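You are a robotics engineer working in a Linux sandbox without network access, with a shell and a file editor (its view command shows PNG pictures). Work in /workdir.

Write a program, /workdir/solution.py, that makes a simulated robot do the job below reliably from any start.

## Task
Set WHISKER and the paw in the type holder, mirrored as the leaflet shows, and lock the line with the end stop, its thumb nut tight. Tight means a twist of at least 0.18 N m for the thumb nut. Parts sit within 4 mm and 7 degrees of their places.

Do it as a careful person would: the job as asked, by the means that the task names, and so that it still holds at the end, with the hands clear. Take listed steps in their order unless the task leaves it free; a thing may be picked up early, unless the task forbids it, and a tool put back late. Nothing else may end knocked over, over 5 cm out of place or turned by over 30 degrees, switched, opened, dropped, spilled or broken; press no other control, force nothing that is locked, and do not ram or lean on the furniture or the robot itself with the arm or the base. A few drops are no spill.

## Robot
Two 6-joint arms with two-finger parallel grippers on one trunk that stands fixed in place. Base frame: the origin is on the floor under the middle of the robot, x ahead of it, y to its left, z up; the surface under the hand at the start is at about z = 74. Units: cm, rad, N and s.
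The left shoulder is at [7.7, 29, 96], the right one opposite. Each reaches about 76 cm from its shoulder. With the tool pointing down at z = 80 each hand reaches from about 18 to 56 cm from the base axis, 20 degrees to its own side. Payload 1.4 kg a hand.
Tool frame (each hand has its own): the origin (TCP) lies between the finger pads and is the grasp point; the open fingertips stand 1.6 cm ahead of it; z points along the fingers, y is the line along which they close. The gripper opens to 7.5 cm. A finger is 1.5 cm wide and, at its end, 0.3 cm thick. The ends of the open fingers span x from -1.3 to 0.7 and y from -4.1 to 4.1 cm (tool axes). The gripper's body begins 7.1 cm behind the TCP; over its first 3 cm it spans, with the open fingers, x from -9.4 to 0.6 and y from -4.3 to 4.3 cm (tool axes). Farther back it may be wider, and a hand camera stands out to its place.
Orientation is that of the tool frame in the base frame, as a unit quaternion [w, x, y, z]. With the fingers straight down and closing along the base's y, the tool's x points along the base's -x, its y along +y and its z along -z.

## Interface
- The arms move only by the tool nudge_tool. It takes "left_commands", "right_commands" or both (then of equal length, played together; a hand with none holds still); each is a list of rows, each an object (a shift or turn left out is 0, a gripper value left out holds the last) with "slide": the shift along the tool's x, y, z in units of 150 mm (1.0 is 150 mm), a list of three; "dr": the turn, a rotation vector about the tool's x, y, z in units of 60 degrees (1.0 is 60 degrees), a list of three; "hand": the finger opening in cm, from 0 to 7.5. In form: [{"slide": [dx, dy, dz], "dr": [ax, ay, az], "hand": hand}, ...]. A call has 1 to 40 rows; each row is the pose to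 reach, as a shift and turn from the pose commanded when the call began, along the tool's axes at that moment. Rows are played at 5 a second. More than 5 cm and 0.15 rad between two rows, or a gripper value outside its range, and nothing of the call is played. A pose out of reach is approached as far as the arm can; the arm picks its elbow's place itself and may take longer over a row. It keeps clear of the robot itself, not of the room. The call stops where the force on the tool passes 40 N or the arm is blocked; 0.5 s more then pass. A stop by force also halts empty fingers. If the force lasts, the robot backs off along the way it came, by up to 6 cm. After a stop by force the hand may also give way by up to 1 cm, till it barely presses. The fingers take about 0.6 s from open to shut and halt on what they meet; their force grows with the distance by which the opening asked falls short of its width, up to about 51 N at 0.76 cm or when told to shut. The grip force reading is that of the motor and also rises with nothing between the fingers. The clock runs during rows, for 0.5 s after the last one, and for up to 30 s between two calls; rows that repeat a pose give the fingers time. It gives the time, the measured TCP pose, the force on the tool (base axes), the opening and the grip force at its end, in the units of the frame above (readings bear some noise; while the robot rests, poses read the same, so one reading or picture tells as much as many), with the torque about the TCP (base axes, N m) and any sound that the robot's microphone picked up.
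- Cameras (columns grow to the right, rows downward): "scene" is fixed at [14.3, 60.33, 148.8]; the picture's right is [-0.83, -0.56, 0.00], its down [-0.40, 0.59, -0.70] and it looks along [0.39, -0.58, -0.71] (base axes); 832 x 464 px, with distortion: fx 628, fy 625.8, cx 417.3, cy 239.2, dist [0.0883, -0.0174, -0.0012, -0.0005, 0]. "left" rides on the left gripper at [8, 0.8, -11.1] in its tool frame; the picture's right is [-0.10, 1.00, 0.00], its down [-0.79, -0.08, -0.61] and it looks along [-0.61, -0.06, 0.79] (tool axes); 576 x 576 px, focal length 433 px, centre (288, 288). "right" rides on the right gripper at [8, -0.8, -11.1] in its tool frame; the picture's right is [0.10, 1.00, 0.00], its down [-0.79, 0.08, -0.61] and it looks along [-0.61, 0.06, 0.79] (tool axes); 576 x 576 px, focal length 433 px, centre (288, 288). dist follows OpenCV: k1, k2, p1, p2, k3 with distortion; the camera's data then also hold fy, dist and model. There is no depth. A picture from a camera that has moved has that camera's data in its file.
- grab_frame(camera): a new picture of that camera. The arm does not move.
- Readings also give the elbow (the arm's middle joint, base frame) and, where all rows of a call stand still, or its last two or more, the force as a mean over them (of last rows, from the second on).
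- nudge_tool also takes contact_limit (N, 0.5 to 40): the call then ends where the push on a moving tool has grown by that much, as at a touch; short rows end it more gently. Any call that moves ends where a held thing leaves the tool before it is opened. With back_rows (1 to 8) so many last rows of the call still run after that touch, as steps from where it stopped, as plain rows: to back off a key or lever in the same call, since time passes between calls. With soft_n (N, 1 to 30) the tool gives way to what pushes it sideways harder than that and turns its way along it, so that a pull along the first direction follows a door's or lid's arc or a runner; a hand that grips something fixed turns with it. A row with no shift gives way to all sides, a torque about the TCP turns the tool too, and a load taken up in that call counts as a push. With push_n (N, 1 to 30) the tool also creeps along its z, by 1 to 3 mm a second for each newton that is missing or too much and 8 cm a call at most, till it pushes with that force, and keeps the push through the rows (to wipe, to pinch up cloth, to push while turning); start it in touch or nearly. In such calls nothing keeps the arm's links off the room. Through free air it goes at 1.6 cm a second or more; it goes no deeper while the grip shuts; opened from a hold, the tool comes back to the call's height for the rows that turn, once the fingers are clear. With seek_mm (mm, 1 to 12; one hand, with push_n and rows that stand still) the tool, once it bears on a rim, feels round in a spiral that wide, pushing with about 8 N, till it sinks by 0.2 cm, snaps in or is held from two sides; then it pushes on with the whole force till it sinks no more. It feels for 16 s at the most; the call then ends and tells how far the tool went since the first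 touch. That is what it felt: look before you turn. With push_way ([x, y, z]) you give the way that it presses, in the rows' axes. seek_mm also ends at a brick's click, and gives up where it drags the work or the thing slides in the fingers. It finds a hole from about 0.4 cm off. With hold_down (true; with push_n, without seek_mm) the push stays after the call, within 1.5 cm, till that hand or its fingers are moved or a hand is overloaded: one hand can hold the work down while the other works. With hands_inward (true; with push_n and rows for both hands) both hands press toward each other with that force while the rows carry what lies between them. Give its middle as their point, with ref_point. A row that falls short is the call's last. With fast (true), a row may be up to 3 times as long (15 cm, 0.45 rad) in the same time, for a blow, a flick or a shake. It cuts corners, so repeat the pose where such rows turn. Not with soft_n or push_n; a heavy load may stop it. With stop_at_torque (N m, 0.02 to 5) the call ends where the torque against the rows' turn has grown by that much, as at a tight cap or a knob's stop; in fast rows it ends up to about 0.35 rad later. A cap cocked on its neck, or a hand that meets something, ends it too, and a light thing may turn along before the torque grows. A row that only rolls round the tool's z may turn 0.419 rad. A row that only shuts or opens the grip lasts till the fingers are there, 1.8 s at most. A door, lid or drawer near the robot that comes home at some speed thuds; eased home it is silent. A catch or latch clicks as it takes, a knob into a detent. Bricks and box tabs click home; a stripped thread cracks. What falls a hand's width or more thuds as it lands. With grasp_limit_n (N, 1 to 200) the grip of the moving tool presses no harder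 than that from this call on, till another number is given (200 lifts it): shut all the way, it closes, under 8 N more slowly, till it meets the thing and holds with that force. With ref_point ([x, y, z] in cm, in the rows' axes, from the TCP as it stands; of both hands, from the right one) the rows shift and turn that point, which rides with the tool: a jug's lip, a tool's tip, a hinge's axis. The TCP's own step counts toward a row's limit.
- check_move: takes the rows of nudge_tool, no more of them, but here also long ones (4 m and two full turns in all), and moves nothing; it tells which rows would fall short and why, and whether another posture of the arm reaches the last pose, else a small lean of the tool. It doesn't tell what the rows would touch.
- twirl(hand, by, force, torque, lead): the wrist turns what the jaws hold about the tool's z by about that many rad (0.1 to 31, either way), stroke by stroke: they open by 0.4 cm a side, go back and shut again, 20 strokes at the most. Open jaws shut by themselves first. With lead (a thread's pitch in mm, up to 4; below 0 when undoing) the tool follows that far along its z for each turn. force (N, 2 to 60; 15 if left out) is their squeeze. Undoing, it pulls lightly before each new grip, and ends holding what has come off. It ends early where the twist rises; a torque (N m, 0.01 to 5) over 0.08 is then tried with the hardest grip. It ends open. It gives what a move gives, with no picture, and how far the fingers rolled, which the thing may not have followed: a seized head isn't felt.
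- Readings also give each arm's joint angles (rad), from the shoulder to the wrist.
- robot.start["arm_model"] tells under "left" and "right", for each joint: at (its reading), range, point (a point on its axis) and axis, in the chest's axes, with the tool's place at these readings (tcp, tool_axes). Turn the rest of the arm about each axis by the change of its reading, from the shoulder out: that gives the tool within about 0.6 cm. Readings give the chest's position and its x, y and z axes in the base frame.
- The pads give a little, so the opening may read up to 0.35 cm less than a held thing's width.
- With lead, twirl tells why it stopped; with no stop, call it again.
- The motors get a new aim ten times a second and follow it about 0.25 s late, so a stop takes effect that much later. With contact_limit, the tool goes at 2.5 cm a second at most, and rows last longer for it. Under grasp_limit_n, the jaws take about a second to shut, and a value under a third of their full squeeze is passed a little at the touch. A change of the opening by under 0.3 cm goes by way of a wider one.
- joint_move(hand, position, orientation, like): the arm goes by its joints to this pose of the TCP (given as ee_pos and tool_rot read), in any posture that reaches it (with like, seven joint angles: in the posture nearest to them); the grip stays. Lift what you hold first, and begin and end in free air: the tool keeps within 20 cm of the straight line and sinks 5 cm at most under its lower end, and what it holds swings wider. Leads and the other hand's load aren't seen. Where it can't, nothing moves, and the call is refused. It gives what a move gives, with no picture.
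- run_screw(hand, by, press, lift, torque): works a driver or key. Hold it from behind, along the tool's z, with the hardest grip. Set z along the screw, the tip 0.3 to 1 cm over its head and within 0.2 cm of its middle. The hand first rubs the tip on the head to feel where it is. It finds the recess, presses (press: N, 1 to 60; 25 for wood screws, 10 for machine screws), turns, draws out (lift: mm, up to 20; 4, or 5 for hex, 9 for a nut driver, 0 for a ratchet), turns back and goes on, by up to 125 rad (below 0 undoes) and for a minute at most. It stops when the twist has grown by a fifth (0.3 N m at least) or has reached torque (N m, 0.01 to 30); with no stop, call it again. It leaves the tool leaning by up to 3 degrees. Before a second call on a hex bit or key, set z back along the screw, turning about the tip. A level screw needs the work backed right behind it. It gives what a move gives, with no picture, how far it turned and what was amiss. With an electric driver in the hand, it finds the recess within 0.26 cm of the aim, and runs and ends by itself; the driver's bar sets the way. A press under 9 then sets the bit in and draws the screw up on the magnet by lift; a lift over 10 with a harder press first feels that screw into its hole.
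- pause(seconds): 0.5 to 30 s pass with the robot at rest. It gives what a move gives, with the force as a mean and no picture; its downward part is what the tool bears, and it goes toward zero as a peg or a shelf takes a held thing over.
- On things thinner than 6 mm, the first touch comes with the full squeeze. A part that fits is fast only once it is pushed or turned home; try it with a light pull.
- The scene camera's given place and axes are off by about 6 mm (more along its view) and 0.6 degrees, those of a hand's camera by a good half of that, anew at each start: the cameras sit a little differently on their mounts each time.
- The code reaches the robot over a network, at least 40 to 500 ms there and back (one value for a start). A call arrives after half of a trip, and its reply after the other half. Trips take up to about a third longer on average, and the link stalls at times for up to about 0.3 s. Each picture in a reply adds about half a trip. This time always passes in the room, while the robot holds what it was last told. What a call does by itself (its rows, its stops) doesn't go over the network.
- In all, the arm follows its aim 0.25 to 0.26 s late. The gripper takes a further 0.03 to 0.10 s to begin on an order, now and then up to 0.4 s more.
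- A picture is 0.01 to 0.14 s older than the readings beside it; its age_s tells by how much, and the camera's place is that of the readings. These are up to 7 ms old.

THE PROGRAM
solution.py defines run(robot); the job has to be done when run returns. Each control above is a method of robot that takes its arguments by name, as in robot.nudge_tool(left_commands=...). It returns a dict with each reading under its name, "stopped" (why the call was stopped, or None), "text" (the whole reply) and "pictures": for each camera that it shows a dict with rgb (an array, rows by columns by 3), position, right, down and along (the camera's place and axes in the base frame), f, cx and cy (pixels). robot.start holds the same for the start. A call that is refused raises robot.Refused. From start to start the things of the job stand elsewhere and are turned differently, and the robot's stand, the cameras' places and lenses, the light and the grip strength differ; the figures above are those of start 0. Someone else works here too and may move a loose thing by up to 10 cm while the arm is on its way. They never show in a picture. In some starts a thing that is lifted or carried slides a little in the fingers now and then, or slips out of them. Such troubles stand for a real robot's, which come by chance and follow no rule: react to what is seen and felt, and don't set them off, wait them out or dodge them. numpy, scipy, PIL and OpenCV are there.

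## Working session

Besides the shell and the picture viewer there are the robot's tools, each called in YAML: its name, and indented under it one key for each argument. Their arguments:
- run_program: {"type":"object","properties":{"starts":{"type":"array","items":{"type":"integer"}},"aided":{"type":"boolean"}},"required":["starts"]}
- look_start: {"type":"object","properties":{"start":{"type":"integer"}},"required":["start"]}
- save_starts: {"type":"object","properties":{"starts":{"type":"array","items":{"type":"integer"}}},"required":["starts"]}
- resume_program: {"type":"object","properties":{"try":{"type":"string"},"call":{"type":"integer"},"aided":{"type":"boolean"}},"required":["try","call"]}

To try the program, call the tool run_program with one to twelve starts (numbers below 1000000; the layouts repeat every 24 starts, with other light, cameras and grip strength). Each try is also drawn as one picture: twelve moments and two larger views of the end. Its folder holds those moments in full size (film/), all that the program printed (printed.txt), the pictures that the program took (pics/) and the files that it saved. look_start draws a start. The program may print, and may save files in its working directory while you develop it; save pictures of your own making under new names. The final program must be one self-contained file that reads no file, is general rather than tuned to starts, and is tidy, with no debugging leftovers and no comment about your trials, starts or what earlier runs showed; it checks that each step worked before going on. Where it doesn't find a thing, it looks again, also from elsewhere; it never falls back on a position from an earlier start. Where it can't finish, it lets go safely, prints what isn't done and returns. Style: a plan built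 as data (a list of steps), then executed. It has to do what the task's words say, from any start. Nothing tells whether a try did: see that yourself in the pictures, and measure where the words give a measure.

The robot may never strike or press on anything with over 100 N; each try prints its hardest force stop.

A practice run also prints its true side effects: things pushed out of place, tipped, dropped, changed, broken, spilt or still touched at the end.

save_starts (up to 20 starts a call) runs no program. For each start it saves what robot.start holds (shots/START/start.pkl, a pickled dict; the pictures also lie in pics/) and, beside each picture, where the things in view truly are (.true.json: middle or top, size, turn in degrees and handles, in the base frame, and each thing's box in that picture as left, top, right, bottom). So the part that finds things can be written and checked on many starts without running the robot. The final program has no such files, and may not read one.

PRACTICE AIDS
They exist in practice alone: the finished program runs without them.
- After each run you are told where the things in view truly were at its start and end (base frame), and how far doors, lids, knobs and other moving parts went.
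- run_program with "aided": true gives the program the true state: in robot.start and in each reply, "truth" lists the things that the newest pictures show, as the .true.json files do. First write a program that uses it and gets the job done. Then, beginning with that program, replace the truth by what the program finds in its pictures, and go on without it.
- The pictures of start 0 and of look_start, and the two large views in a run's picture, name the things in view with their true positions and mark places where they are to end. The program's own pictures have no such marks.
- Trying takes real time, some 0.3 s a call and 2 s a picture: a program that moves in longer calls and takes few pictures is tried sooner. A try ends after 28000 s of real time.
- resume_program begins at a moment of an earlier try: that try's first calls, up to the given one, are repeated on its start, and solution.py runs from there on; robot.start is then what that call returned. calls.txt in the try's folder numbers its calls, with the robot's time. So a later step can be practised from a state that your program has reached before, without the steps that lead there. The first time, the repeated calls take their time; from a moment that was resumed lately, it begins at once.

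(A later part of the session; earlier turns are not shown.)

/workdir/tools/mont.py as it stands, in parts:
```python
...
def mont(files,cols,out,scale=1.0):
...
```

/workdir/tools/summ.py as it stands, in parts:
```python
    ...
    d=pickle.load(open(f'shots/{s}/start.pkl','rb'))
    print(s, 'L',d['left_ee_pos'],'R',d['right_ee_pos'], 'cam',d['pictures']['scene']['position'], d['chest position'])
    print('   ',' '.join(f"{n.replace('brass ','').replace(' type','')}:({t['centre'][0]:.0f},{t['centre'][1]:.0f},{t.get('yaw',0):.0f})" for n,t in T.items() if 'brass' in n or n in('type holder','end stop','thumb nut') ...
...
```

```bash
cd /workdir; cat > tools/kin2.py <<'E'
import numpy as np, time, pickle
from scipy.spatial.transform import Rotation as Rot
def rv(v): return Rot.from_rotvec(v).as_matrix()
def logr(R): return Rot.from_matrix(R).as_rotvec()
def quat(q): return Rot.from_quat([q[1],q[2],q[3],q[0]]).as_matrix()
def T_(R,p):
    T=np.eye(4); T[:3,:3]=R; T[:3,3]=p; return T
def inv(T): return T_(T[:3,:3].T,-T[:3,:3].T@T[:3,3])
DOWN=np.diag([-1.,1,-1])
def Rx(a): return rv([a,0,0])
def Ry(a): return rv([0,a,0])
def Rz(a): return rv([0,0,a])
def pose(r,h): return T_(quat(r[h+'_tool_rot']),r[h+'_ee_pos'])
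J6=[0,1,3,4,5,6]
def joints(r,h): return np.array(r[h+'_joint angles'])[J6]
LO=np.array([-2.58,-1.535,0.035,-1.535,0.035,-2.059]); HI=np.array([3.01,2.059,3.054,1.535,3.106,2.059])
BASE=np.array([6,30,96.]); D0,L1,L2,C2,L3=2.0,26.4,25.225,-1.811,7.4; TOOL=np.array([4.4,0,16.64])
MIR=np.diag([1,-1,1,1.])
def fk(q,h):
    a=[q[1]-np.pi/2,q[1]+q[2]+C2,q[1]+q[2]+q[3]-np.pi/2]; L=np.array([L1,L2,L3])
    W=BASE+Rz(-q[0])@[D0+L@np.cos(a),0,-L@np.sin(a)]
    R=Rz(-q[0])@Ry(a[2]-np.pi/2)@Rx(q[4]-np.pi/2)@Rz(q[5])@DOWN
    T=T_(R,W+R@TOOL)
    return T if h=='left' else MIR@T@MIR
def ik(T,h):
    if h!='left': T=MIR@T@MIR
    W=T[:3,3]-T[:3,:3]@TOOL-BASE
    q0=-np.arctan2(W[1],W[0])
    p,r,y=Rot.from_matrix(Rz(q0)@T[:3,:3]@DOWN).as_euler('YXZ')
    u=np.hypot(W[0],W[1])-D0+L3*np.sin(p); v=-W[2]-L3*np.cos(p)
    c=(u*u+v*v-L1*L1-L2*L2)/(2*L1*L2)
    if abs(c)>1: return None
    b=np.arccos(c); a0=np.arctan2(v,u)-np.arctan2(L2*np.sin(b),L1+L2*np.cos(b))
    q1=a0+np.pi/2; q2=a0+b-C2-q1
    return np.array([q0,q1,q2,p+np.pi-q1-q2,r+np.pi/2,y])
def ok(q,m=0.05): return q is not None and (q>LO+m).all() and (q<HI-m).all() and q[2]>0.45
def row_of(A,B,hand=None):
    D=inv(A)@B
    row={'slide':list(D[:3,3]/15),'dr':list(logr(D[:3,:3])/np.radians(60))}
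    if hand is not None: row['hand']=hand
    return row
def camT(p): 
    u,_,v=np.linalg.svd(np.c_[p['right'],p['down'],p['along']]); return T_(u@v,p['position'])
class Rig:
    def __init__(s,robot):
        s.robot=robot; s.r=robot.start; s.cmd={}; s.q={}; s.log=[]; s.shots=[]
    def jm(s,h,B):
        x,y,z,w=Rot.from_matrix(B[:3,:3]).as_quat()
        s.r=s.robot.joint_move(hand=h,position=list(B[:3,3]),orientation=[w,x,y,z])
        s.cmd[h]=B; s.q[h]=ik(B,h); s.rec(h,'jm')
    def rec(s,h,tag):
        s.log.append(dict(tag=tag,h=h,qc=s.q[h].copy(),cmd=s.cmd[h],r={k:v for k,v in s.r.items() if k not in('pictures',)}))
    def play(s,h,qs,hand=None,tag='',**kw):
        Ts=[fk(q,h) for q in qs]
        s.r=s.robot.nudge_tool(**{h+'_commands':[row_of(s.cmd[h],T,hand) for T in Ts]},**kw)
        s.cmd[h]=Ts[-1]; s.q[h]=np.array(qs[-1]); s.rec(h,tag)
        if s.r['stopped'] or 'out of reach' in s.r['text']: print('!!',s.r['stopped'],[x for x in s.r['text'].split('\n') if not x.startswith(('left_','right_','chest'))])
    def go(s,h,B,hand=None,hold=0,step=3.,**kw):
        q=ik(B,h); q0=s.q[h]
        n=int(max(1,np.ceil(np.abs(q-q0).max()/0.07),np.ceil(np.linalg.norm(B[:3,3]-s.cmd[h][:3,3])/step)))
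        qs=[q0+(q-q0)*k/n for k in list(range(1,n+1))+[n]*hold]
        for i in range(0,len(qs),40): s.play(h,qs[i:i+40],hand,**kw)
    def shot(s,cam,tag=''):
        g=s.robot.grab_frame(camera=cam)
        s.shots.append(dict(tag=tag,cam=cam,pic=g['pictures'][cam],truth=g.get('truth'),r={k:v for k,v in s.r.items() if k not in('pictures','truth')},qc=dict(s.q)))
        return g['pictures'][cam]
    def save(s): pickle.dump(dict(log=s.log,shots=s.shots),open('data.pkl','wb'))
E
cat > /tmp/a.py <<'E'
import sys; sys.path.insert(0,'tools')
from kin2 import *
np.set_printoptions(precision=4,suppress=True,linewidth=220)
E_={'left':[],'right':[]}
for s in range(24):
    d=pickle.load(open(f'shots/{s}/start.pkl','rb'))
    for h in E_:
        m=d['arm_model'][h]; q=np.array(m['at'])[J6]
        T=T_(np.array(m['tool_axes']).T,np.array(m['tcp'])+[0,0,96])
        F=fk(q,h); D=inv(F)@T
        E_[h].append(np.r_[D[:3,3],logr(D[:3,:3]),np.abs(ik(F,h)-q).max()])
for h in E_: print(h,np.mean(E_[h],0),np.std(E_[h],0))
E
python3 /tmp/a.py
cat tools/kin2.py > solution.py; cat >> solution.py <<'E'

def run(robot):
    g=Rig(robot); rng=np.random.default_rng(1)
    T={t['name']:t for t in robot.start['truth']}
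    PARK={'left':T_(Rz(0.5)@DOWN,[30,48,98]),'right':T_(Rz(-0.5)@DOWN,[30,-48,98])}
    g.jm('right',PARK['right']); g.jm('left',PARK['left'])
    H=T['type holder']; hy=np.radians(H['yaw']); hc=np.array(H['centre'])
    for h in ['left','right']:
        k=0
        for _ in range(3000):
            p=hc+Rz(hy)@[rng.uniform(-8,8),rng.uniform(-2,2),0]; p[2]=rng.uniform(82.5,86) if k%3 else rng.uniform(88,96)
            R=Rz(rng.uniform(-2.6,2.6))@Ry(rng.uniform(-0.35,0.3))@DOWN
            p=p+R[:,0]*(p[2]-77)*0.4
            B=T_(R,p)
            if not ok(ik(B,h),0.1): continue
            up=g.cmd[h].copy()
            g.go(h,B); g.shot(h,'holder'); k+=1
            if k==(12 if h=='left' else 6): break
        if h=='left':
            for n,t in T.items():
                if not(n.endswith(' type') or n in('end stop','thumb nut')): continue
                for _ in range(300):
                    R=Rz(rng.uniform(-2,2))@Ry(rng.uniform(-0.2,0.35))@DOWN
                    B=T_(R,np.r_[t['centre'][:2],81.5]+R[:,0]*1.0)
                    if ok(ik(B,h),0.1):
                        M=g.cmd[h].copy(); M[2,3]=max(M[2,3],85)
                        if ok(ik(M,h)): g.go(h,M)
                        g.go(h,B); g.shot(h,n); break
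        M=g.cmd[h].copy(); M[2,3]=90
        if ok(ik(M,h)): g.go(h,M)
        g.go(h,PARK[h])
    g.save()
E
```

```text
left [ 0.0017 -0.0003 -0.0096  0.     -0.     -0.      0.    ] [0.0041 0.0033 0.0023 0.0001 0.0001 0.0001 0.    ]
right [ 0.0019  0.0011 -0.0102  0.      0.     -0.      0.    ] [0.0033 0.0041 0.0024 0.0001 0.0001 0.0001 0.    ]
```

run_program:
  starts: [3,10,19]
  aided: true

```text
start 3: the program ran to its end; ended at 158 s after 63 calls; force stops 0; side effects: none; picture: runs/006_start3/film.png
truly, at the start (base frame, cm): type holder middle [42.6, 3.1, 76.0], turned -136.0 degrees; brass w type middle [36.1, 18.4, 75.1], turned -100.0 degrees; brass h type middle [32.2, 21.6, 75.1], turned -84.0 degrees; brass i type middle [54.4, 2.5, 75.1], turned -155.0 degrees; brass s type middle [50.9, -12.8, 75.1], turned -14.0 degrees; brass k type middle [47.7, 20.6, 75.1], turned 51.0 degrees; brass e type middle [30.4, -4.2, 75.1], turned -119.0 degrees; brass r type middle [36.2, -18.1, 75.1], turned 11.0 degrees; brass paw type middle [26.9, 1.2, 75.1], turned 78.0 degrees; end stop middle [44.4, -19.6, 74.7], turned -47.0 degrees; thumb nut middle [36.7, -11.2, 74.8], turned 30.0 degrees; order box right front ear middle [33.0, -42.7, 74.1], turned to -0.0 degrees (shut 90.0, open 0.0); order box right side middle [33.0, -53.9, 74.1], turned to 0.0 degrees (shut 90.0, open 0.0); collar middle [30.3, -27.8, 74.8], turned 110.0 degrees; order box front wall middle [44.8, -42.7, 74.1], turned to -0.0 degrees (shut 90.0, open 0.0); order box wall top middle [44.8, -39.8, 74.1], turned to -0.0 degrees (shut 90.0, open 0.0)
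truly, at the end (base frame, cm): type holder middle [42.6, 3.1, 76.0], turned -136.0 degrees; brass w type middle [36.1, 18.4, 75.1], turned -100.0 degrees; brass h type middle [32.2, 21.6, 75.1], turned -84.0 degrees; brass i type middle [54.4, 2.5, 75.1], turned -155.0 degrees; brass s type middle [50.9, -12.8, 75.1], turned -14.0 degrees; brass k type middle [47.7, 20.6, 75.1], turned 51.0 degrees; brass e type middle [30.4, -4.2, 75.1], turned -119.0 degrees; brass r type middle [36.2, -18.1, 75.1], turned 11.0 degrees; brass paw type middle [26.9, 1.2, 75.1], turned 78.0 degrees; end stop middle [44.4, -19.6, 74.7], turned -47.0 degrees; thumb nut middle [36.7, -11.2, 74.8], turned 30.0 degrees; beige leather ring middle [33.8, 47.0, 74.6], turned -90.0 degrees; order box right side middle [33.0, -53.9, 74.1], turned to 0.0 degrees (shut 90.0, open 0.0); black leather ring middle [32.3, 40.5, 74.6], turned -90.0 degrees; order box right front ear middle [33.0, -42.7, 74.1], turned to -0.0 degrees (shut 90.0, open 0.0); brown leather ring middle [33.8, 57.0, 74.6], turned -90.0 degrees
truly, parts that move: order box right front ear turns from 90 (shut) to 0 (open) degrees: -0 at the start, -0 to -0 on the way, -0 at the end; order box right side turns from 90 (shut) to 0 (open) degrees: 0 at the start, 0 to 0 on the way, 0 at the end; order box front wall turns from 90 (shut) to 0 (open) degrees: -0 at the start, -0 to -0 on the way, -0 at the end; order box wall top turns from 90 (shut) to 0 (open) degrees: -0 at the start, -0 to -0 on the way, -0 at the end; order box right back ear turns from 90 (shut) to 0 (open) degrees: 0 at the start, 0 to 0 on the way, 0 at the end

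start 10: the program ran to its end; ended at 138 s after 65 calls; force stops 0; side effects: none; picture: runs/006_start10/film.png
truly, at the start (base frame, cm): type holder middle [47.9, 16.5, 76.0], turned 101.0 degrees; brass w type middle [38.3, -4.3, 75.1], turned 11.0 degrees; brass h type middle [31.1, 19.7, 75.1], turned 146.0 degrees; brass i type middle [41.9, 33.5, 75.1], turned 77.0 degrees; brass s type middle [28.8, -5.0, 75.1], turned 110.0 degrees; brass k type middle [40.0, 10.1, 75.1], turned -43.0 degrees; brass e type middle [58.3, 4.3, 75.1], turned 137.0 degrees; brass r type middle [60.2, 9.5, 75.1], turned -95.0 degrees; brass paw type middle [37.1, 31.4, 75.1], turned 38.0 degrees; end stop middle [49.7, -2.6, 74.7], turned 65.0 degrees; thumb nut middle [57.7, 17.4, 74.8], turned -86.0 degrees; order box right side middle [33.0, -43.9, 74.1], turned to 0.0 degrees (shut 90.0, open 0.0); order box right front ear middle [33.0, -32.7, 74.1], turned to -0.0 degrees (shut 90.0, open 0.0); order box middle [44.8, -43.9, 74.1], turned 180.0 degrees; order box front wall middle [44.8, -32.7, 74.1], turned to -0.0 degrees (shut 90.0, open 0.0); order box right back ear middle [33.0, -55.0, 74.1], turned to 0.0 degrees (shut 90.0, open 0.0)
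truly, at the end (base frame, cm): type holder middle [47.9, 16.5, 76.0], turned 101.0 degrees; brass w type middle [38.3, -4.3, 75.1], turned 11.0 degrees; brass h type middle [31.1, 19.7, 75.1], turned 146.0 degrees; brass i type middle [41.9, 33.5, 75.1], turned 77.0 degrees; brass s type middle [28.8, -5.0, 75.1], turned 110.0 degrees; brass k type middle [40.0, 10.1, 75.1], turned -43.0 degrees; brass e type middle [58.3, 4.3, 75.1], turned 137.0 degrees; brass r type middle [60.2, 9.5, 75.1], turned -95.0 degrees; brass paw type middle [37.1, 31.4, 75.1], turned 38.0 degrees; end stop middle [49.7, -2.6, 74.7], turned 65.0 degrees; thumb nut middle [57.7, 17.4, 74.8], turned -86.0 degrees; black leather ring middle [32.3, 50.5, 74.6], turned -90.0 degrees; order box right side middle [33.0, -43.9, 74.1], turned to 0.0 degrees (shut 90.0, open 0.0); order box right back ear middle [33.0, -55.0, 74.1], turned to 0.0 degrees (shut 90.0, open 0.0); black leather ring middle [39.8, 44.0, 74.6], turned -90.0 degrees; red leather ring middle [39.8, 50.5, 74.6], turned -90.0 degrees
truly, parts that move: order box right side turns from 90 (shut) to 0 (open) degrees: 0 at the start, 0 to 0 on the way, 0 at the end; order box right front ear turns from 90 (shut) to 0 (open) degrees: -0 at the start, -0 to -0 on the way, -0 at the end; order box front wall turns from 90 (shut) to 0 (open) degrees: -0 at the start, -0 to -0 on the way, -0 at the end; order box right back ear turns from 90 (shut) to 0 (open) degrees: 0 at the start, 0 to 0 on the way, 0 at the end; order box back wall turns from 90 (shut) to 0 (open) degrees: -0 at the start, -0 to -0 on the way, -0 at the end

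start 19: the program ran to its end; ended at 174 s after 74 calls; force stops 0; side effects: none; picture: runs/006_start19/film.png
truly, at the start (base frame, cm): type holder middle [48.3, 3.0, 76.0], turned 91.0 degrees; brass w type middle [59.8, 15.3, 75.1], turned 131.0 degrees; brass h type middle [41.1, -3.7, 75.1], turned -145.0 degrees; brass i type middle [37.8, 20.7, 75.1], turned 3.0 degrees; brass s type middle [27.7, 7.9, 75.1], turned -9.0 degrees; brass k type middle [33.5, 10.2, 75.1], turned -64.0 degrees; brass e type middle [31.9, -12.1, 75.1], turned 119.0 degrees; brass r type middle [39.4, 6.0, 75.1], turned -53.0 degrees; brass paw type middle [26.2, 0.2, 75.1], turned 127.0 degrees; end stop middle [43.0, 23.3, 74.7], turned -133.0 degrees; thumb nut middle [34.1, 26.0, 74.8], turned -15.0 degrees; black leather ring middle [39.8, 34.0, 74.6], turned -90.0 degrees; collar middle [30.3, -27.8, 74.8], turned 110.0 degrees; purse middle [38.1, -27.8, 74.9], turned -86.0 degrees; steel pommel middle [47.3, 33.5, 74.6], turned -90.0 degrees; key case middle [45.4, -27.8, 74.9], turned -95.0 degrees
truly, at the end (base frame, cm): type holder middle [48.3, 3.0, 76.0], turned 91.0 degrees; brass h type middle [41.1, -3.7, 75.1], turned -145.0 degrees; brass i type middle [37.8, 20.7, 75.1], turned 3.0 degrees; brass s type middle [27.7, 7.9, 75.1], turned -9.0 degrees; brass k type middle [33.5, 10.2, 75.1], turned -64.0 degrees; brass e type middle [31.9, -12.1, 75.1], turned 119.0 degrees; brass r type middle [39.4, 6.0, 75.1], turned -53.0 degrees; brass paw type middle [26.2, 0.2, 75.1], turned 127.0 degrees; end stop middle [43.0, 23.3, 74.7], turned -133.0 degrees; thumb nut middle [34.1, 26.0, 74.8], turned -15.0 degrees; order box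 right front ear middle [33.0, -42.7, 74.1], turned to -0.0 degrees (shut 90.0, open 0.0); order box right side middle [33.0, -53.9, 74.1], turned to 0.0 degrees (shut 90.0, open 0.0); order box front wall middle [44.8, -42.7, 74.1], turned to -0.0 degrees (shut 90.0, open 0.0); order box middle [44.8, -53.9, 74.1], turned 180.0 degrees; order box wall top middle [44.8, -39.8, 74.1], turned to -0.0 degrees (shut 90.0, open 0.0); black leather ring middle [39.8, 34.0, 74.6], turned -90.0 degrees
truly, parts that move: order box right front ear turns from 90 (shut) to 0 (open) degrees: -0 at the start, -0 to -0 on the way, -0 at the end; order box right side turns from 90 (shut) to 0 (open) degrees: 0 at the start, 0 to 0 on the way, 0 at the end; order box front wall turns from 90 (shut) to 0 (open) degrees: -0 at the start, -0 to -0 on the way, -0 at the end; order box wall top turns from 90 (shut) to 0 (open) degrees: -0 at the start, -0 to -0 on the way, -0 at the end
```

```bash
cd /workdir; sed -i 's/TOOL=np.array(\[4.4,0,16.64\])/TOOL=np.array([4.4,0,16.63])/' tools/kin2.py; cat runs/006_start*/printed.txt | cut -c1-300; cat > /tmp/a.py <<'E'
import sys; sys.path.insert(0,'tools')
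from kin2 import *; from mont import *
ims=[]
for s in (3,10,19):
    d=pickle.load(open(f'runs/006_start{s}/data.pkl','rb'))
    for sh in d['shots']:
        if sh['tag']=='holder': continue
        p=sh['pic']; t=[t for t in sh['truth'] if t['name']==sh['tag']]
        if not t: continue
        Y=inv(camT(p))@np.r_[t[0]['centre'],1]; u,v=(Y[:2]/Y[2]*433.3+288).astype(int)
        c=cv2.getRectSubPix(p['rgb'],(130,130),(float(u),float(v)))[:,:,::-1]
        c=cv2.resize(c,None,fx=2.3,fy=2.3,interpolation=cv2.INTER_CUBIC); cv2.putText(c,f"{s} {sh['tag']}",(3,14),0,0.5,(0,255,0),1); ims.append(c)
mont(ims,6,'view/a.png')
E
python3 /tmp/a.py
```

```text
(no output)
```

View /workdir/view/a.png

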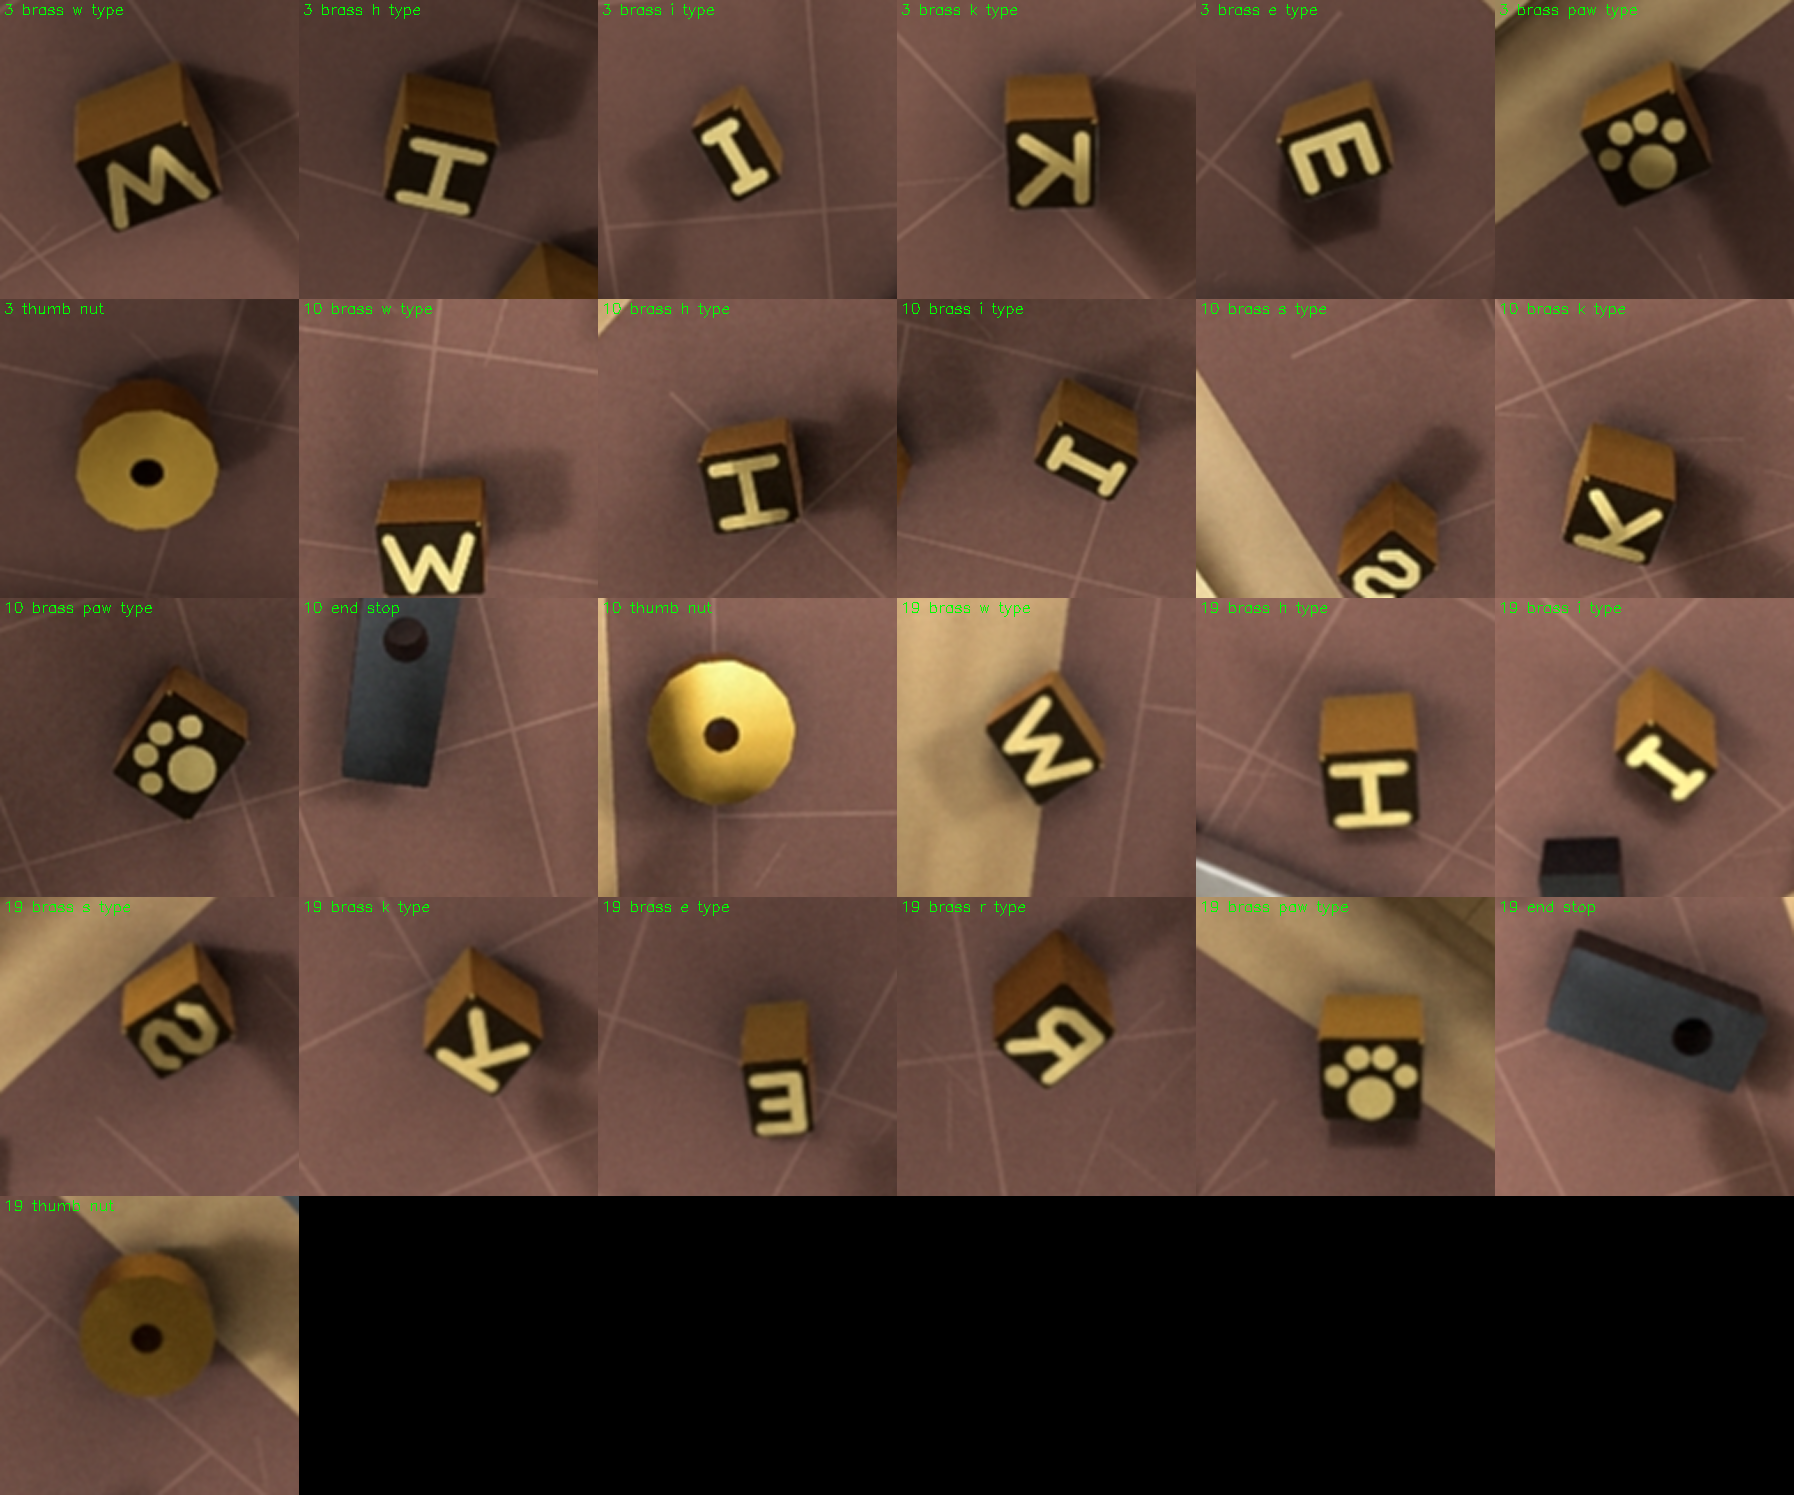

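```bash
cd /workdir; cat > /tmp/a.py <<'E'
import sys,json; sys.path.insert(0,'tools')
from kin2 import *
from scipy.optimize import least_squares
np.set_printoptions(precision=3,suppress=True,linewidth=220)
names=['hp','b','hr','a2','a','c','xs','xb','he','hf']; x0=[0.9,1.75,1.9,1.15,0.95,0.2,-8,8.2,1.9,0.9]
L=9.7;W=3.4
obs={'015':((170,60),(0,0),[("-L,W,hp",93,95),("-L,b,hp",120,273),("-L,b,hr",100,308),("-L,a2,hr",107,368),("-L,-a,hf",152,517),("-L,-a,hr-c",141,548),("-L,-a2,hr",141,567),("-L,-b,hr",149,618),("-L,-W,hp",187,697),("xs,0,4",313,552)]),
'017':((200,130),(800,0),[("L,W,hp",1474,82),("L,b,hp",1463,240),("L,b,hr",1478,277),("L,a2,hr",1474,337),("xb,a,he",1333,348),("xb,-a,he",1326,499),("L,-a,he",1456,500),("L,-b,hr",1446,563),("L,-W,hp",1417,631),("xb,-a,hf",1318,465)]),
'022':((120,130),(0,760),[("-L,W,hp",98,1266),("-L,b,hr",210,1359),("-L,a2,hr",257,1374),("-L,-a2,hr",425,1431),("-L,-b,hr",467,1443),("xs,0,4",374,1380),("-L,a,hf",289,1331),("-L,-a,hr-c",412,1418),("-L,b,hp",222,1308)]),
'027':((0,150),(800,760),[("L,W,hp",1080,937),("L,W,0",1118,897),("L,b,hp",1060,1082),("L,b,hr",1030,1128),("L,a2,hr",1025,1178),("xb,a,he",875,1145),("xb,-a,he",863,1285),("L,-b,hr",998,1378),("L,-W,hp",1018,1427)])}
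H=T_(Rz(np.radians(86)),[38.4,5.7,74])
C={k:camT(json.load(open(f'runs/004_start21/pics/{k}_left.json'))) for k in obs}
def f(x):
    e=dict(zip(names,x),L=L,W=W); r=[]
    for i,(k,(o,z,pts)) in enumerate(obs.items()):
        d=x[10+6*i:16+6*i]; M=inv(C[k])@H@T_(rv(d[:3]),d[3:])
        for ex,u,v in pts:
            Y=M@np.r_[eval(ex,e),1]; r+=list(Y[:2]/Y[2]*433.3+288-[o[0]+(u-z[0])/4,o[1]+(v-z[1])/4])
        r+=list(d[:3]*10)+list(d[3:]*0.5)
    return np.array(r)
o=least_squares(f,np.r_[x0,np.zeros(24)],loss='soft_l1'); print(dict(zip(names,o.x.round(3).tolist()))); print(o.x[10:].reshape(4,6)); print(np.abs(o.fun).mean(),np.abs(o.fun).max())
E
python3 /tmp/a.py; python3 - <<'E'
import cv2,numpy as np
P='/workdir/runs/004_start21/pics/'
a=cv2.imread(P+'010_left.png');b=cv2.imread(P+'024_left.png')
g=lambda i:(255*(i/255.)**0.6).astype(np.uint8)
o=cv2.resize(np.vstack([g(a)[200:],g(b)[200:]]),None,fx=2,fy=2,interpolation=cv2.INTER_CUBIC)
for x in range(0,576,50): cv2.putText(o,str(x),(2*x,10),0,0.4,(0,255,0),1); cv2.line(o,(2*x,12),(2*x,20),(0,255,0))
cv2.imwrite('/workdir/view/a.png',o)
E
```

```text
{'hp': 1.117, 'b': 1.717, 'hr': 2.149, 'a2': 1.104, 'a': 0.929, 'c': 0.121, 'xs': -7.532, 'xb': 8.275, 'he': 2.062, 'hf': 1.236}
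[[-0.006 -0.032 -0.013 -0.388  0.104  0.119]
 [-0.019  0.02  -0.011 -0.143 -0.259 -0.155]
 [-0.002 -0.046 -0.011 -0.251  0.255  0.488]
 [-0.02   0.048  0.002 -0.479 -0.651 -0.229]]
0.2776233957956922 1.2441219163085009
```

View /workdir/view/a.png

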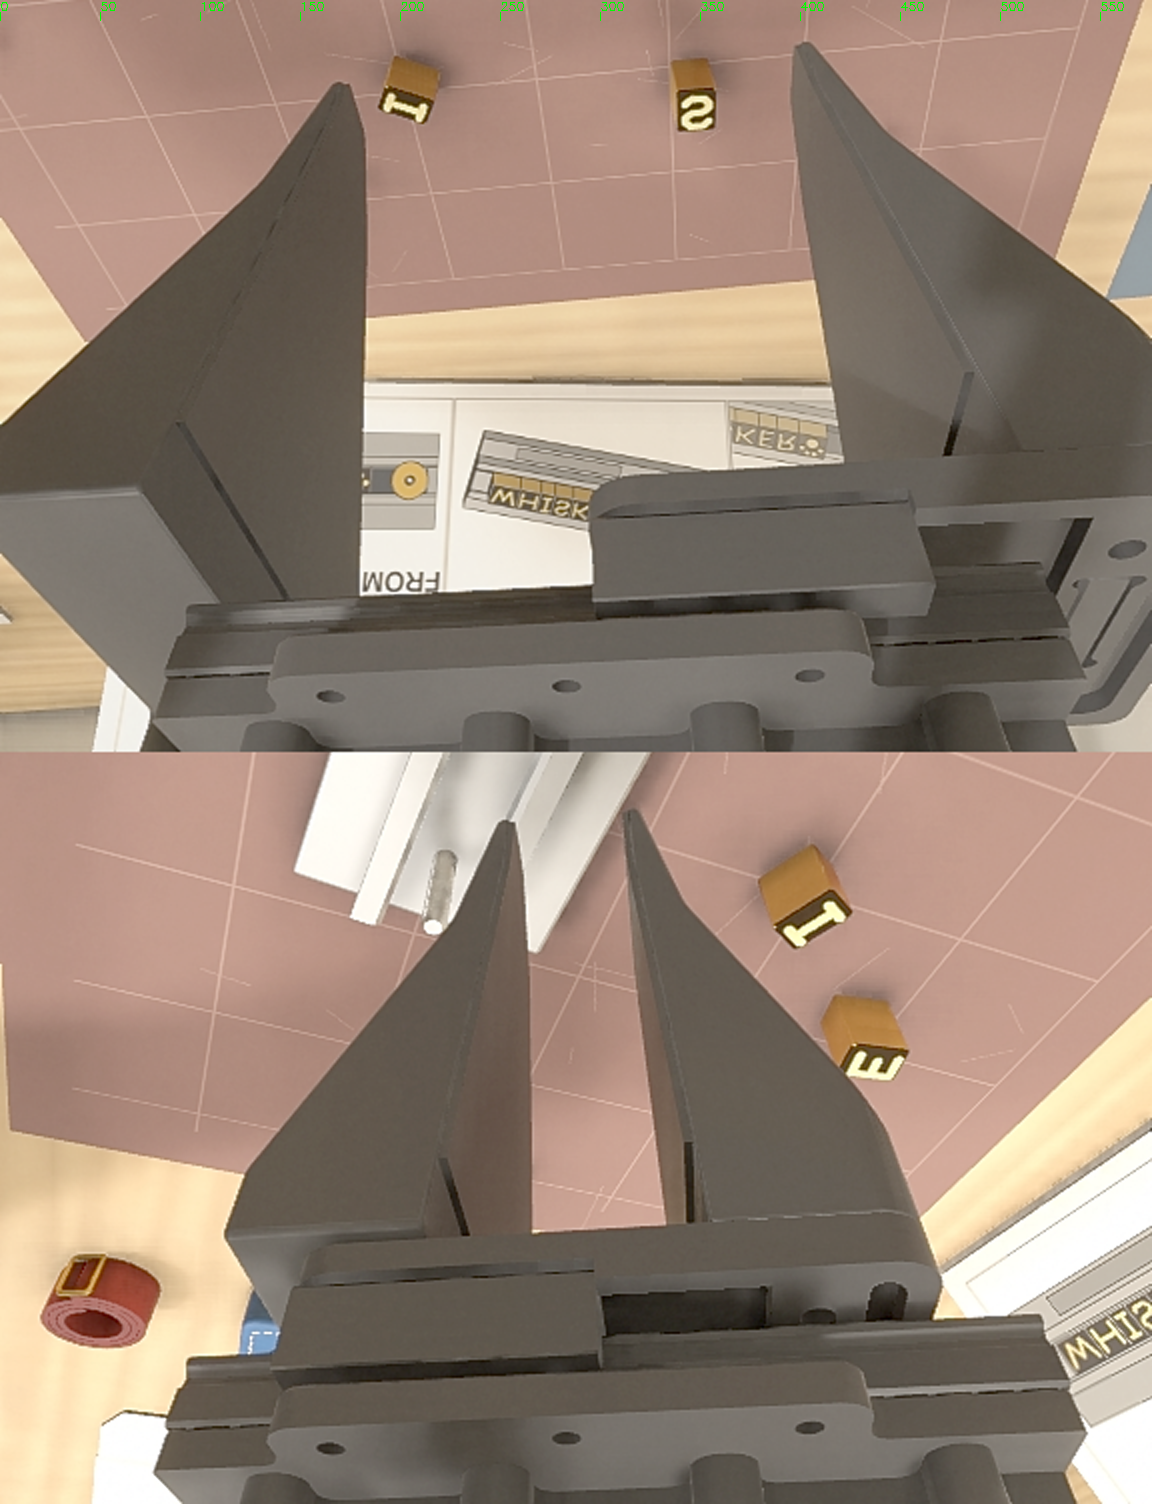

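```bash
cd /workdir; cat tools/kin2.py > solution.py; cat >> solution.py <<'E'

def run(robot):
    g=Rig(robot); rng=np.random.default_rng(1)
    T={t['name']:t for t in robot.start['truth']}
    PARK={'left':T_(Rz(0.5)@DOWN,[30,48,98]),'right':T_(Rz(-0.5)@DOWN,[30,-48,98])}
    g.jm('right',PARK['right']); g.jm('left',PARK['left'])
    # side view of the left fingers from the right hand
    g.go('left',T_(Rz(0.0)@DOWN,[42,14,92]),hand=0)
    for R,p in [(Rz(np.pi/2)@Ry(-0.9)@DOWN,[42,6,88]),(Rz(np.pi/2)@Ry(-0.9)@DOWN,[42,9,88])]:
        B=T_(R,p); print(ik(B,'right'))
        g.go('right',B); g.shot('right','side')
    g.go('left',T_(Rz(0.0)@DOWN,[42,14,92]),hand=0); g.shot('left','shut')
    g.go('right',T_(R,[42,0,92]))
    g.go('right',PARK['right'])
    # dither trials
    h='left'
    band=np.array([8,29,20,17,14,13])*1e-3
    for trial in range(24):
        B=T_(Rz(rng.uniform(-1.2,0.8))@DOWN,[rng.uniform(34,48),rng.uniform(12,32),rng.uniform(82,84)])
        g.go(h,B,tag='far'); q=ik(B,h)
        mode=trial%4
        amp=[np.linspace(2.0,0.4,8),np.linspace(1.5,0.7,12),np.linspace(2.5,0.8,16),np.repeat(np.linspace(1.3,0.4,6),2)][mode]
        sg=np.array([(-1)**(k//2 if mode==3 else k) for k in range(len(amp))])
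        for it in range(4):
            qs=[q+band*np.array([1,1,-1,1,1,1])*a*s_ for a,s_ in zip(amp,sg)]+[q]
            g.play(h,qs,tag=f'dither {trial} {mode} {it}')
            g.log[-1]['goal']=ik(B,h)
            q=q+(ik(B,h)-joints(g.r,h))
    # push the holder
    H=T['type holder']; hy=np.radians(H['yaw']); hc=np.array(H['centre'])
    n=Rz(hy)@[0,-1,0]
    p=hc+n*6; p[2]=84; g.go(h,T_(DOWN,p)); p[2]=76.6; g.go(h,T_(DOWN,p)); print(g.r['left_ee_pos'])
    for k in range(10):
        p=p-n*1.0; g.go(h,T_(DOWN,p),tag='push'); print(g.r['left_ee_pos'],g.r['left_wrist_force'],[t['centre']+[t['yaw']] for t in g.r['truth'] if t['name']=='type holder'])
    p=p+n; p[2]=86; g.go(h,T_(DOWN,p)); g.shot(h)
    g.save()
E
```

```text
(no output)
```

run_program:
  starts: [21]
  aided: true

```text
start 21: the program ran to its end; ended at 406 s after 145 calls; force stops 0; side effects: none; picture: runs/007_start21/film.png
truly, at the start (base frame, cm): type holder middle [38.4, 5.7, 76.0], turned 86.0 degrees; brass w type middle [34.5, 26.0, 75.1], turned -138.0 degrees; brass h type middle [28.1, 30.1, 75.1], turned 163.0 degrees; brass i type middle [47.0, -0.1, 75.1], turned -28.0 degrees; brass s type middle [48.4, 10.2, 75.1], turned 89.0 degrees; brass k type middle [28.3, 1.3, 75.1], turned 82.0 degrees; brass e type middle [51.3, -4.1, 75.1], turned -80.0 degrees; brass r type middle [42.5, 20.0, 75.1], turned -58.0 degrees; brass paw type middle [28.8, 17.8, 75.1], turned 66.0 degrees; end stop middle [53.6, 16.9, 74.7], turned 2.0 degrees; thumb nut middle [42.0, -15.8, 74.8], turned 135.0 degrees; black leather ring middle [39.8, 34.0, 74.6], turned -90.0 degrees; steel pommel middle [47.3, 33.5, 74.6], turned -90.0 degrees; red leather ring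 middle [39.8, 40.5, 74.6], turned -90.0 degrees; collar middle [30.3, -27.8, 74.8], turned 110.0 degrees; brown leather ring middle [47.3, 40.5, 74.6], turned -90.0 degrees
truly, at the end (base frame, cm): type holder middle [32.5, 5.5, 76.0], turned 94.0 degrees; brass h type middle [28.1, 30.1, 75.1], turned 163.0 degrees; brass i type middle [47.0, -0.1, 75.1], turned -28.0 degrees; brass s type middle [48.4, 10.2, 75.1], turned 89.0 degrees; brass k type middle [28.3, 1.3, 75.1], turned 82.0 degrees; brass e type middle [51.3, -4.1, 75.1], turned -80.0 degrees; brass r type middle [42.5, 20.0, 75.1], turned -58.0 degrees; brass paw type middle [28.8, 17.8, 75.1], turned 66.0 degrees; end stop middle [53.6, 16.9, 74.7], turned 2.0 degrees; thumb nut middle [42.0, -15.8, 74.8], turned 135.0 degrees; order box right front ear middle [33.0, -42.7, 74.1], turned to -0.0 degrees (shut 90.0, open 0.0); order box right side middle [33.0, -53.9, 74.1], turned to 0.0 degrees (shut 90.0, open 0.0); order box front wall middle [44.8, -42.7, 74.1], turned to -0.0 degrees (shut 90.0, open 0.0); order box middle [44.8, -53.9, 74.1], turned 180.0 degrees; order box wall top middle [44.8, -39.8, 74.1], turned to -0.0 degrees (shut 90.0, open 0.0); order box right back ear middle [33.0, -65.0, 74.1], turned to 0.0 degrees (shut 90.0, open 0.0)
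truly, parts that move: order box front wall turns from 90 (shut) to 0 (open) degrees: -0 at the start, -0 to -0 on the way, -0 at the end; order box wall top turns from 90 (shut) to 0 (open) degrees: -0 at the start, -0 to -0 on the way, -0 at the end; order box inner wall turns from 90 (shut) to 0 (open) degrees: -0 at the start, -0 to -0 on the way, -0 at the end; order box right front ear turns from 90 (shut) to 0 (open) degrees: -0 at the start, -0 to -0 on the way, -0 at the end; order box right side turns from 90 (shut) to 0 (open) degrees: 0 at the start, 0 to 0 on the way, 0 at the end; order box right back ear turns from 90 (shut) to 0 (open) degrees: 0 at the start, 0 to 0 on the way, 0 at the end
[ 0.62014043  0.59346818  1.63084557  0.28517616  0.87958756 -0.71624983]
[ 0.6731868   0.65342984  1.5376713   0.28454079  0.91165875 -0.66211089]
[44.6, 5.49, 77.94]
[43.35, 5.75, 76.39] [5.4, -2.9, 0.0] [[38.4, 5.7, 76.0, 86.0]]
[42.61, 5.95, 75.78] [9.2, -3.5, -2.0] [[38.4, 5.7, 76.0, 86.0]]
[42.32, 5.96, 75.81] [9.8, -3.2, -1.7] [[38.4, 5.7, 76.0, 86.0]]
[42.08, 5.96, 75.89] [9.2, -3.1, -1.1] [[38.3, 5.7, 76.0, 86.0]]
[41.58, 5.9, 75.93] [9.5, -2.1, -1.7] [[37.8, 5.6, 76.0, 86.0]]
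[40.88, 5.87, 76.02] [10.9, -2.8, 1.7] [[37.1, 5.5, 76.0, 86.0]]
[40.06, 5.88, 76.07] [9.2, -2.5, -2.2] [[36.3, 5.5, 76.0, 87.0]]
[39.13, 5.93, 76.12] [9.4, -2.0, -1.6] [[35.4, 5.5, 76.0, 88.0]]
[38.16, 5.89, 76.18] [9.8, -1.5, -1.2] [[34.5, 5.4, 76.0, 89.0]]
[37.18, 5.9, 76.25] [8.6, -2.5, 1.1] [[33.6, 5.4, 76.0, 90.0]]
```

```bash
cd /workdir; cat > /tmp/a.py <<'E'
import sys; sys.path.insert(0,'tools')
from kin2 import *; from mont import *
np.set_printoptions(precision=1,suppress=True,linewidth=220)
d=pickle.load(open('runs/007_start21/data.pkl','rb'))
mont([s['pic']['rgb'][:,:,::-1].copy() for s in d['shots'][:3]],3,'view/a.png')
R={}
for l in d['log']:
    if l['tag'].startswith('dither'):
        _,t,m,it=l['tag'].split()
        e=(np.array(l['r']['left_ee_pos'])-fk(l['goal'],'left')[:3,3])*10
        R.setdefault((int(m),int(t)),[]).append((e,(joints(l['r'],'left')-l['qc'])*1e3))
for k in sorted(R): print(k,' '.join(str(e[0]) for e in R[k]),'  ',R[k][0][1].round(0),R[k][-1][1].round(0))
E
python3 /tmp/a.py
```

```text
(0, 0) [-2.1 -1.6 -1.4] [-1.1 -0.1 -1.3] [ 0.8 -0.3 -1.7] [-0.8  0.4 -0.6]    [4. 2. 5. 1. 0. 5.] [ 4.  6.  5. -1.  3.  4.]
(0, 4) [-3.1  2.5 -3.5] [ 1.1 -0.4 -0.2] [ 0.8  0.4 -0.5] [ 0.8 -0.7  0.6]    [-4.  8.  5.  3.  0.  5.] [-4. 15. -5.  3.  3. -0.]
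(0, 8) [-4.6 -1.1 -6.7] [-0.3  0.3 -1.5] [1.3 0.1 0.4] [ 1.  -0.   1.8]    [ 6. 13.  9. -1.  3. -1.] [ 4. 16.  1.  2.  6.  1.]
(0, 12) [-1.8  0.7 -2.9] [-0.1 -0.4 -1.1] [-1.1  0.7 -1.5] [ 1.5 -0.2  1.4]    [-1.  3.  8. -4.  2. 10.] [ 2. 10.  3. -1.  3.  3.]
(0, 16) [-1.6  0.5 -2.3] [ 0.1  1.  -1.5] [0.1 0.2 0.2] [ 0.3 -0.4  1.5]    [1. 9. 0. 3. 0. 1.] [-1. 10.  0.  3.  5.  2.]
(0, 20) [-2.3  0.4 -3. ] [-0.4  0.2 -0.6] [-0.1 -0.   0.3] [ 0.4 -0.3  0.6]    [-1. 11.  0.  4.  2. -1.] [-0. 11.  2. -0.  5.  5.]
(1, 1) [-1.  -0.6 -4.5] [-0.8  0.1  0. ] [-0.8  0.5  0.1] [-0.4  0.5  0.8]    [ 4. 19. -9.  5.  5.  7.] [ 2.  9.  4.  1.  2. -2.]
(1, 5) [-3.  -0.2 -3.8] [ 0.4 -0.1 -1. ] [ 0.3 -0.3  0.3] [ 0.1 -0.3  0.7]    [ 4. 12.  1.  3.  2. -7.] [ 6. 11.  5. -2.  7.  1.]
(1, 9) [-2.7  0.9 -5. ] [-0.3 -0.3 -0.9] [-0.6  0.3  0.1] [ 0.6 -0.2  0.6]    [-2. 15.  0.  2. -2.  7.] [ 1. 17.  1.  2. -1.  7.]
(1, 13) [-0.   0.2  0.5] [-0.7  0.8  0.1] [-0.6  0.   0.3] [ 1.2 -0.5 -0.3]    [-1. -2.  3. -3. -4. -3.] [-1.  1. -3.  5. -1.  1.]
(1, 17) [-0.5 -3.1  1.6] [0.9 2.5 1.1] [0.8 1.4 0.6] [-0.7  0.5 -2.1]    [ 7. -4. -0.  1.  2.  9.] [-2. -5.  2. -0.  5. -1.]
(1, 21) [-2.  -0.6 -2.1] [-0.2 -0.2 -0.9] [ 0.2 -0.1 -0.1] [-0.1  0.1  0.2]    [ 4.  8. -1.  3.  2. -3.] [ 6.  9.  3. -1.  7. -1.]
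(2, 2) [-1.1 -0.4 -1.5] [-0.3  0.6 -0.9] [-0.5 -0.   0.8] [-0.3  0.3 -0.5]    [ 2.  4.  2. -1.  2.  1.] [-0.  1.  7. -2.  1.  2.]
(2, 6) [-3.7 -0.  -5. ] [-1.1 -0.6 -0.3] [1.3 0.5 0.3] [ 0.2  0.9 -0.1]    [ 2.  6. 11. -6.  3.  0.] [ 2.  8.  4. -3.  2.  3.]
(2, 10) [-3.2 -0.7 -3.9] [-0.6 -0.2 -1.3] [ 0.2  0.2 -0.2] [-0.3 -0.4  0.7]    [ 4.  7.  6. -1.  2. -1.] [ 2.  7. 10. -4.  3.  2.]
(2, 14) [-2.9 -1.  -4.6] [ 0.  -1.  -0.2] [-0.3  0.8  0.4] [0.4 0.7 1.2]    [ 3.  9.  6. -0.  3. -1.] [ 1.  2.  9. -2.  4.  1.]
(2, 18) [-3.7 -1.1 -2.3] [ 0.7 -0.8 -0.8] [ 0.6  0.6 -0.2] [0.6 0.6 0.7]    [ 5. -0. 12. -3.  3.  4.] [ 3.  5.  7. -4.  2.  1.]
(2, 22) [-2.9 -0.2 -2.5] [ 0.9 -0.3  0.6] [-0.3 -0.1  0. ] [ 0.6  0.3 -0.6]    [ 3.  4. 10. -3.  3.  5.] [ 4.  5.  5. -3.  2.  3.]
(3, 3) [-2.7  0.8 -3.7] [-0.9  0.7 -0.2] [ 0.7 -0.1 -0.6] [-1.3 -0.1  0.5]    [ 1.  7.  6. -2.  2.  2.] [ 1.  4. 10. -3. -1.  1.]
(3, 7) [-0.6  0.6 -1.8] [-2.   0.3 -1.9] [-0.9  1.  -1.1] [ 0.3 -0.   1.2]    [-1.  5. -1. -0.  0.  6.] [-1.  5. 13. -6.  1.  1.]
(3, 11) [-1.4  0.2 -1. ] [-1.3  0.4 -1.4] [-0.1 -0.8  0.1] [ 1.  -0.2 -0.3]    [1. 2. 2. 1. 0. 1.] [ 2.  5.  4. -3.  1.  5.]
(3, 15) [-2.6  0.9 -1.6] [1.3 0.4 0.2] [0.3 0.3 1.3] [-1.1 -0.8 -1.3]    [0. 4. 4. 2. 0. 3.] [ 2.  1.  7. -1.  1.  1.]
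(3, 19) [-1.6 -0.6 -3.2] [-0.7 -0.4 -2.2] [ 0.  -0.6  2.3] [-0.3 -0.3 -0.3]    [1. 8. 3. 1. 2. 6.] [ 2.  0. 17. -9. -1.  5.]
(3, 23) [-1.2  1.4 -0.4] [-1.   0.3 -0.7] [ 0.8 -1.6 -0.2] [-1.4  1.  -0.7]    [-3.  1.  1.  4.  0. -0.] [-0.  3.  4. -2.  1.  0.]
```

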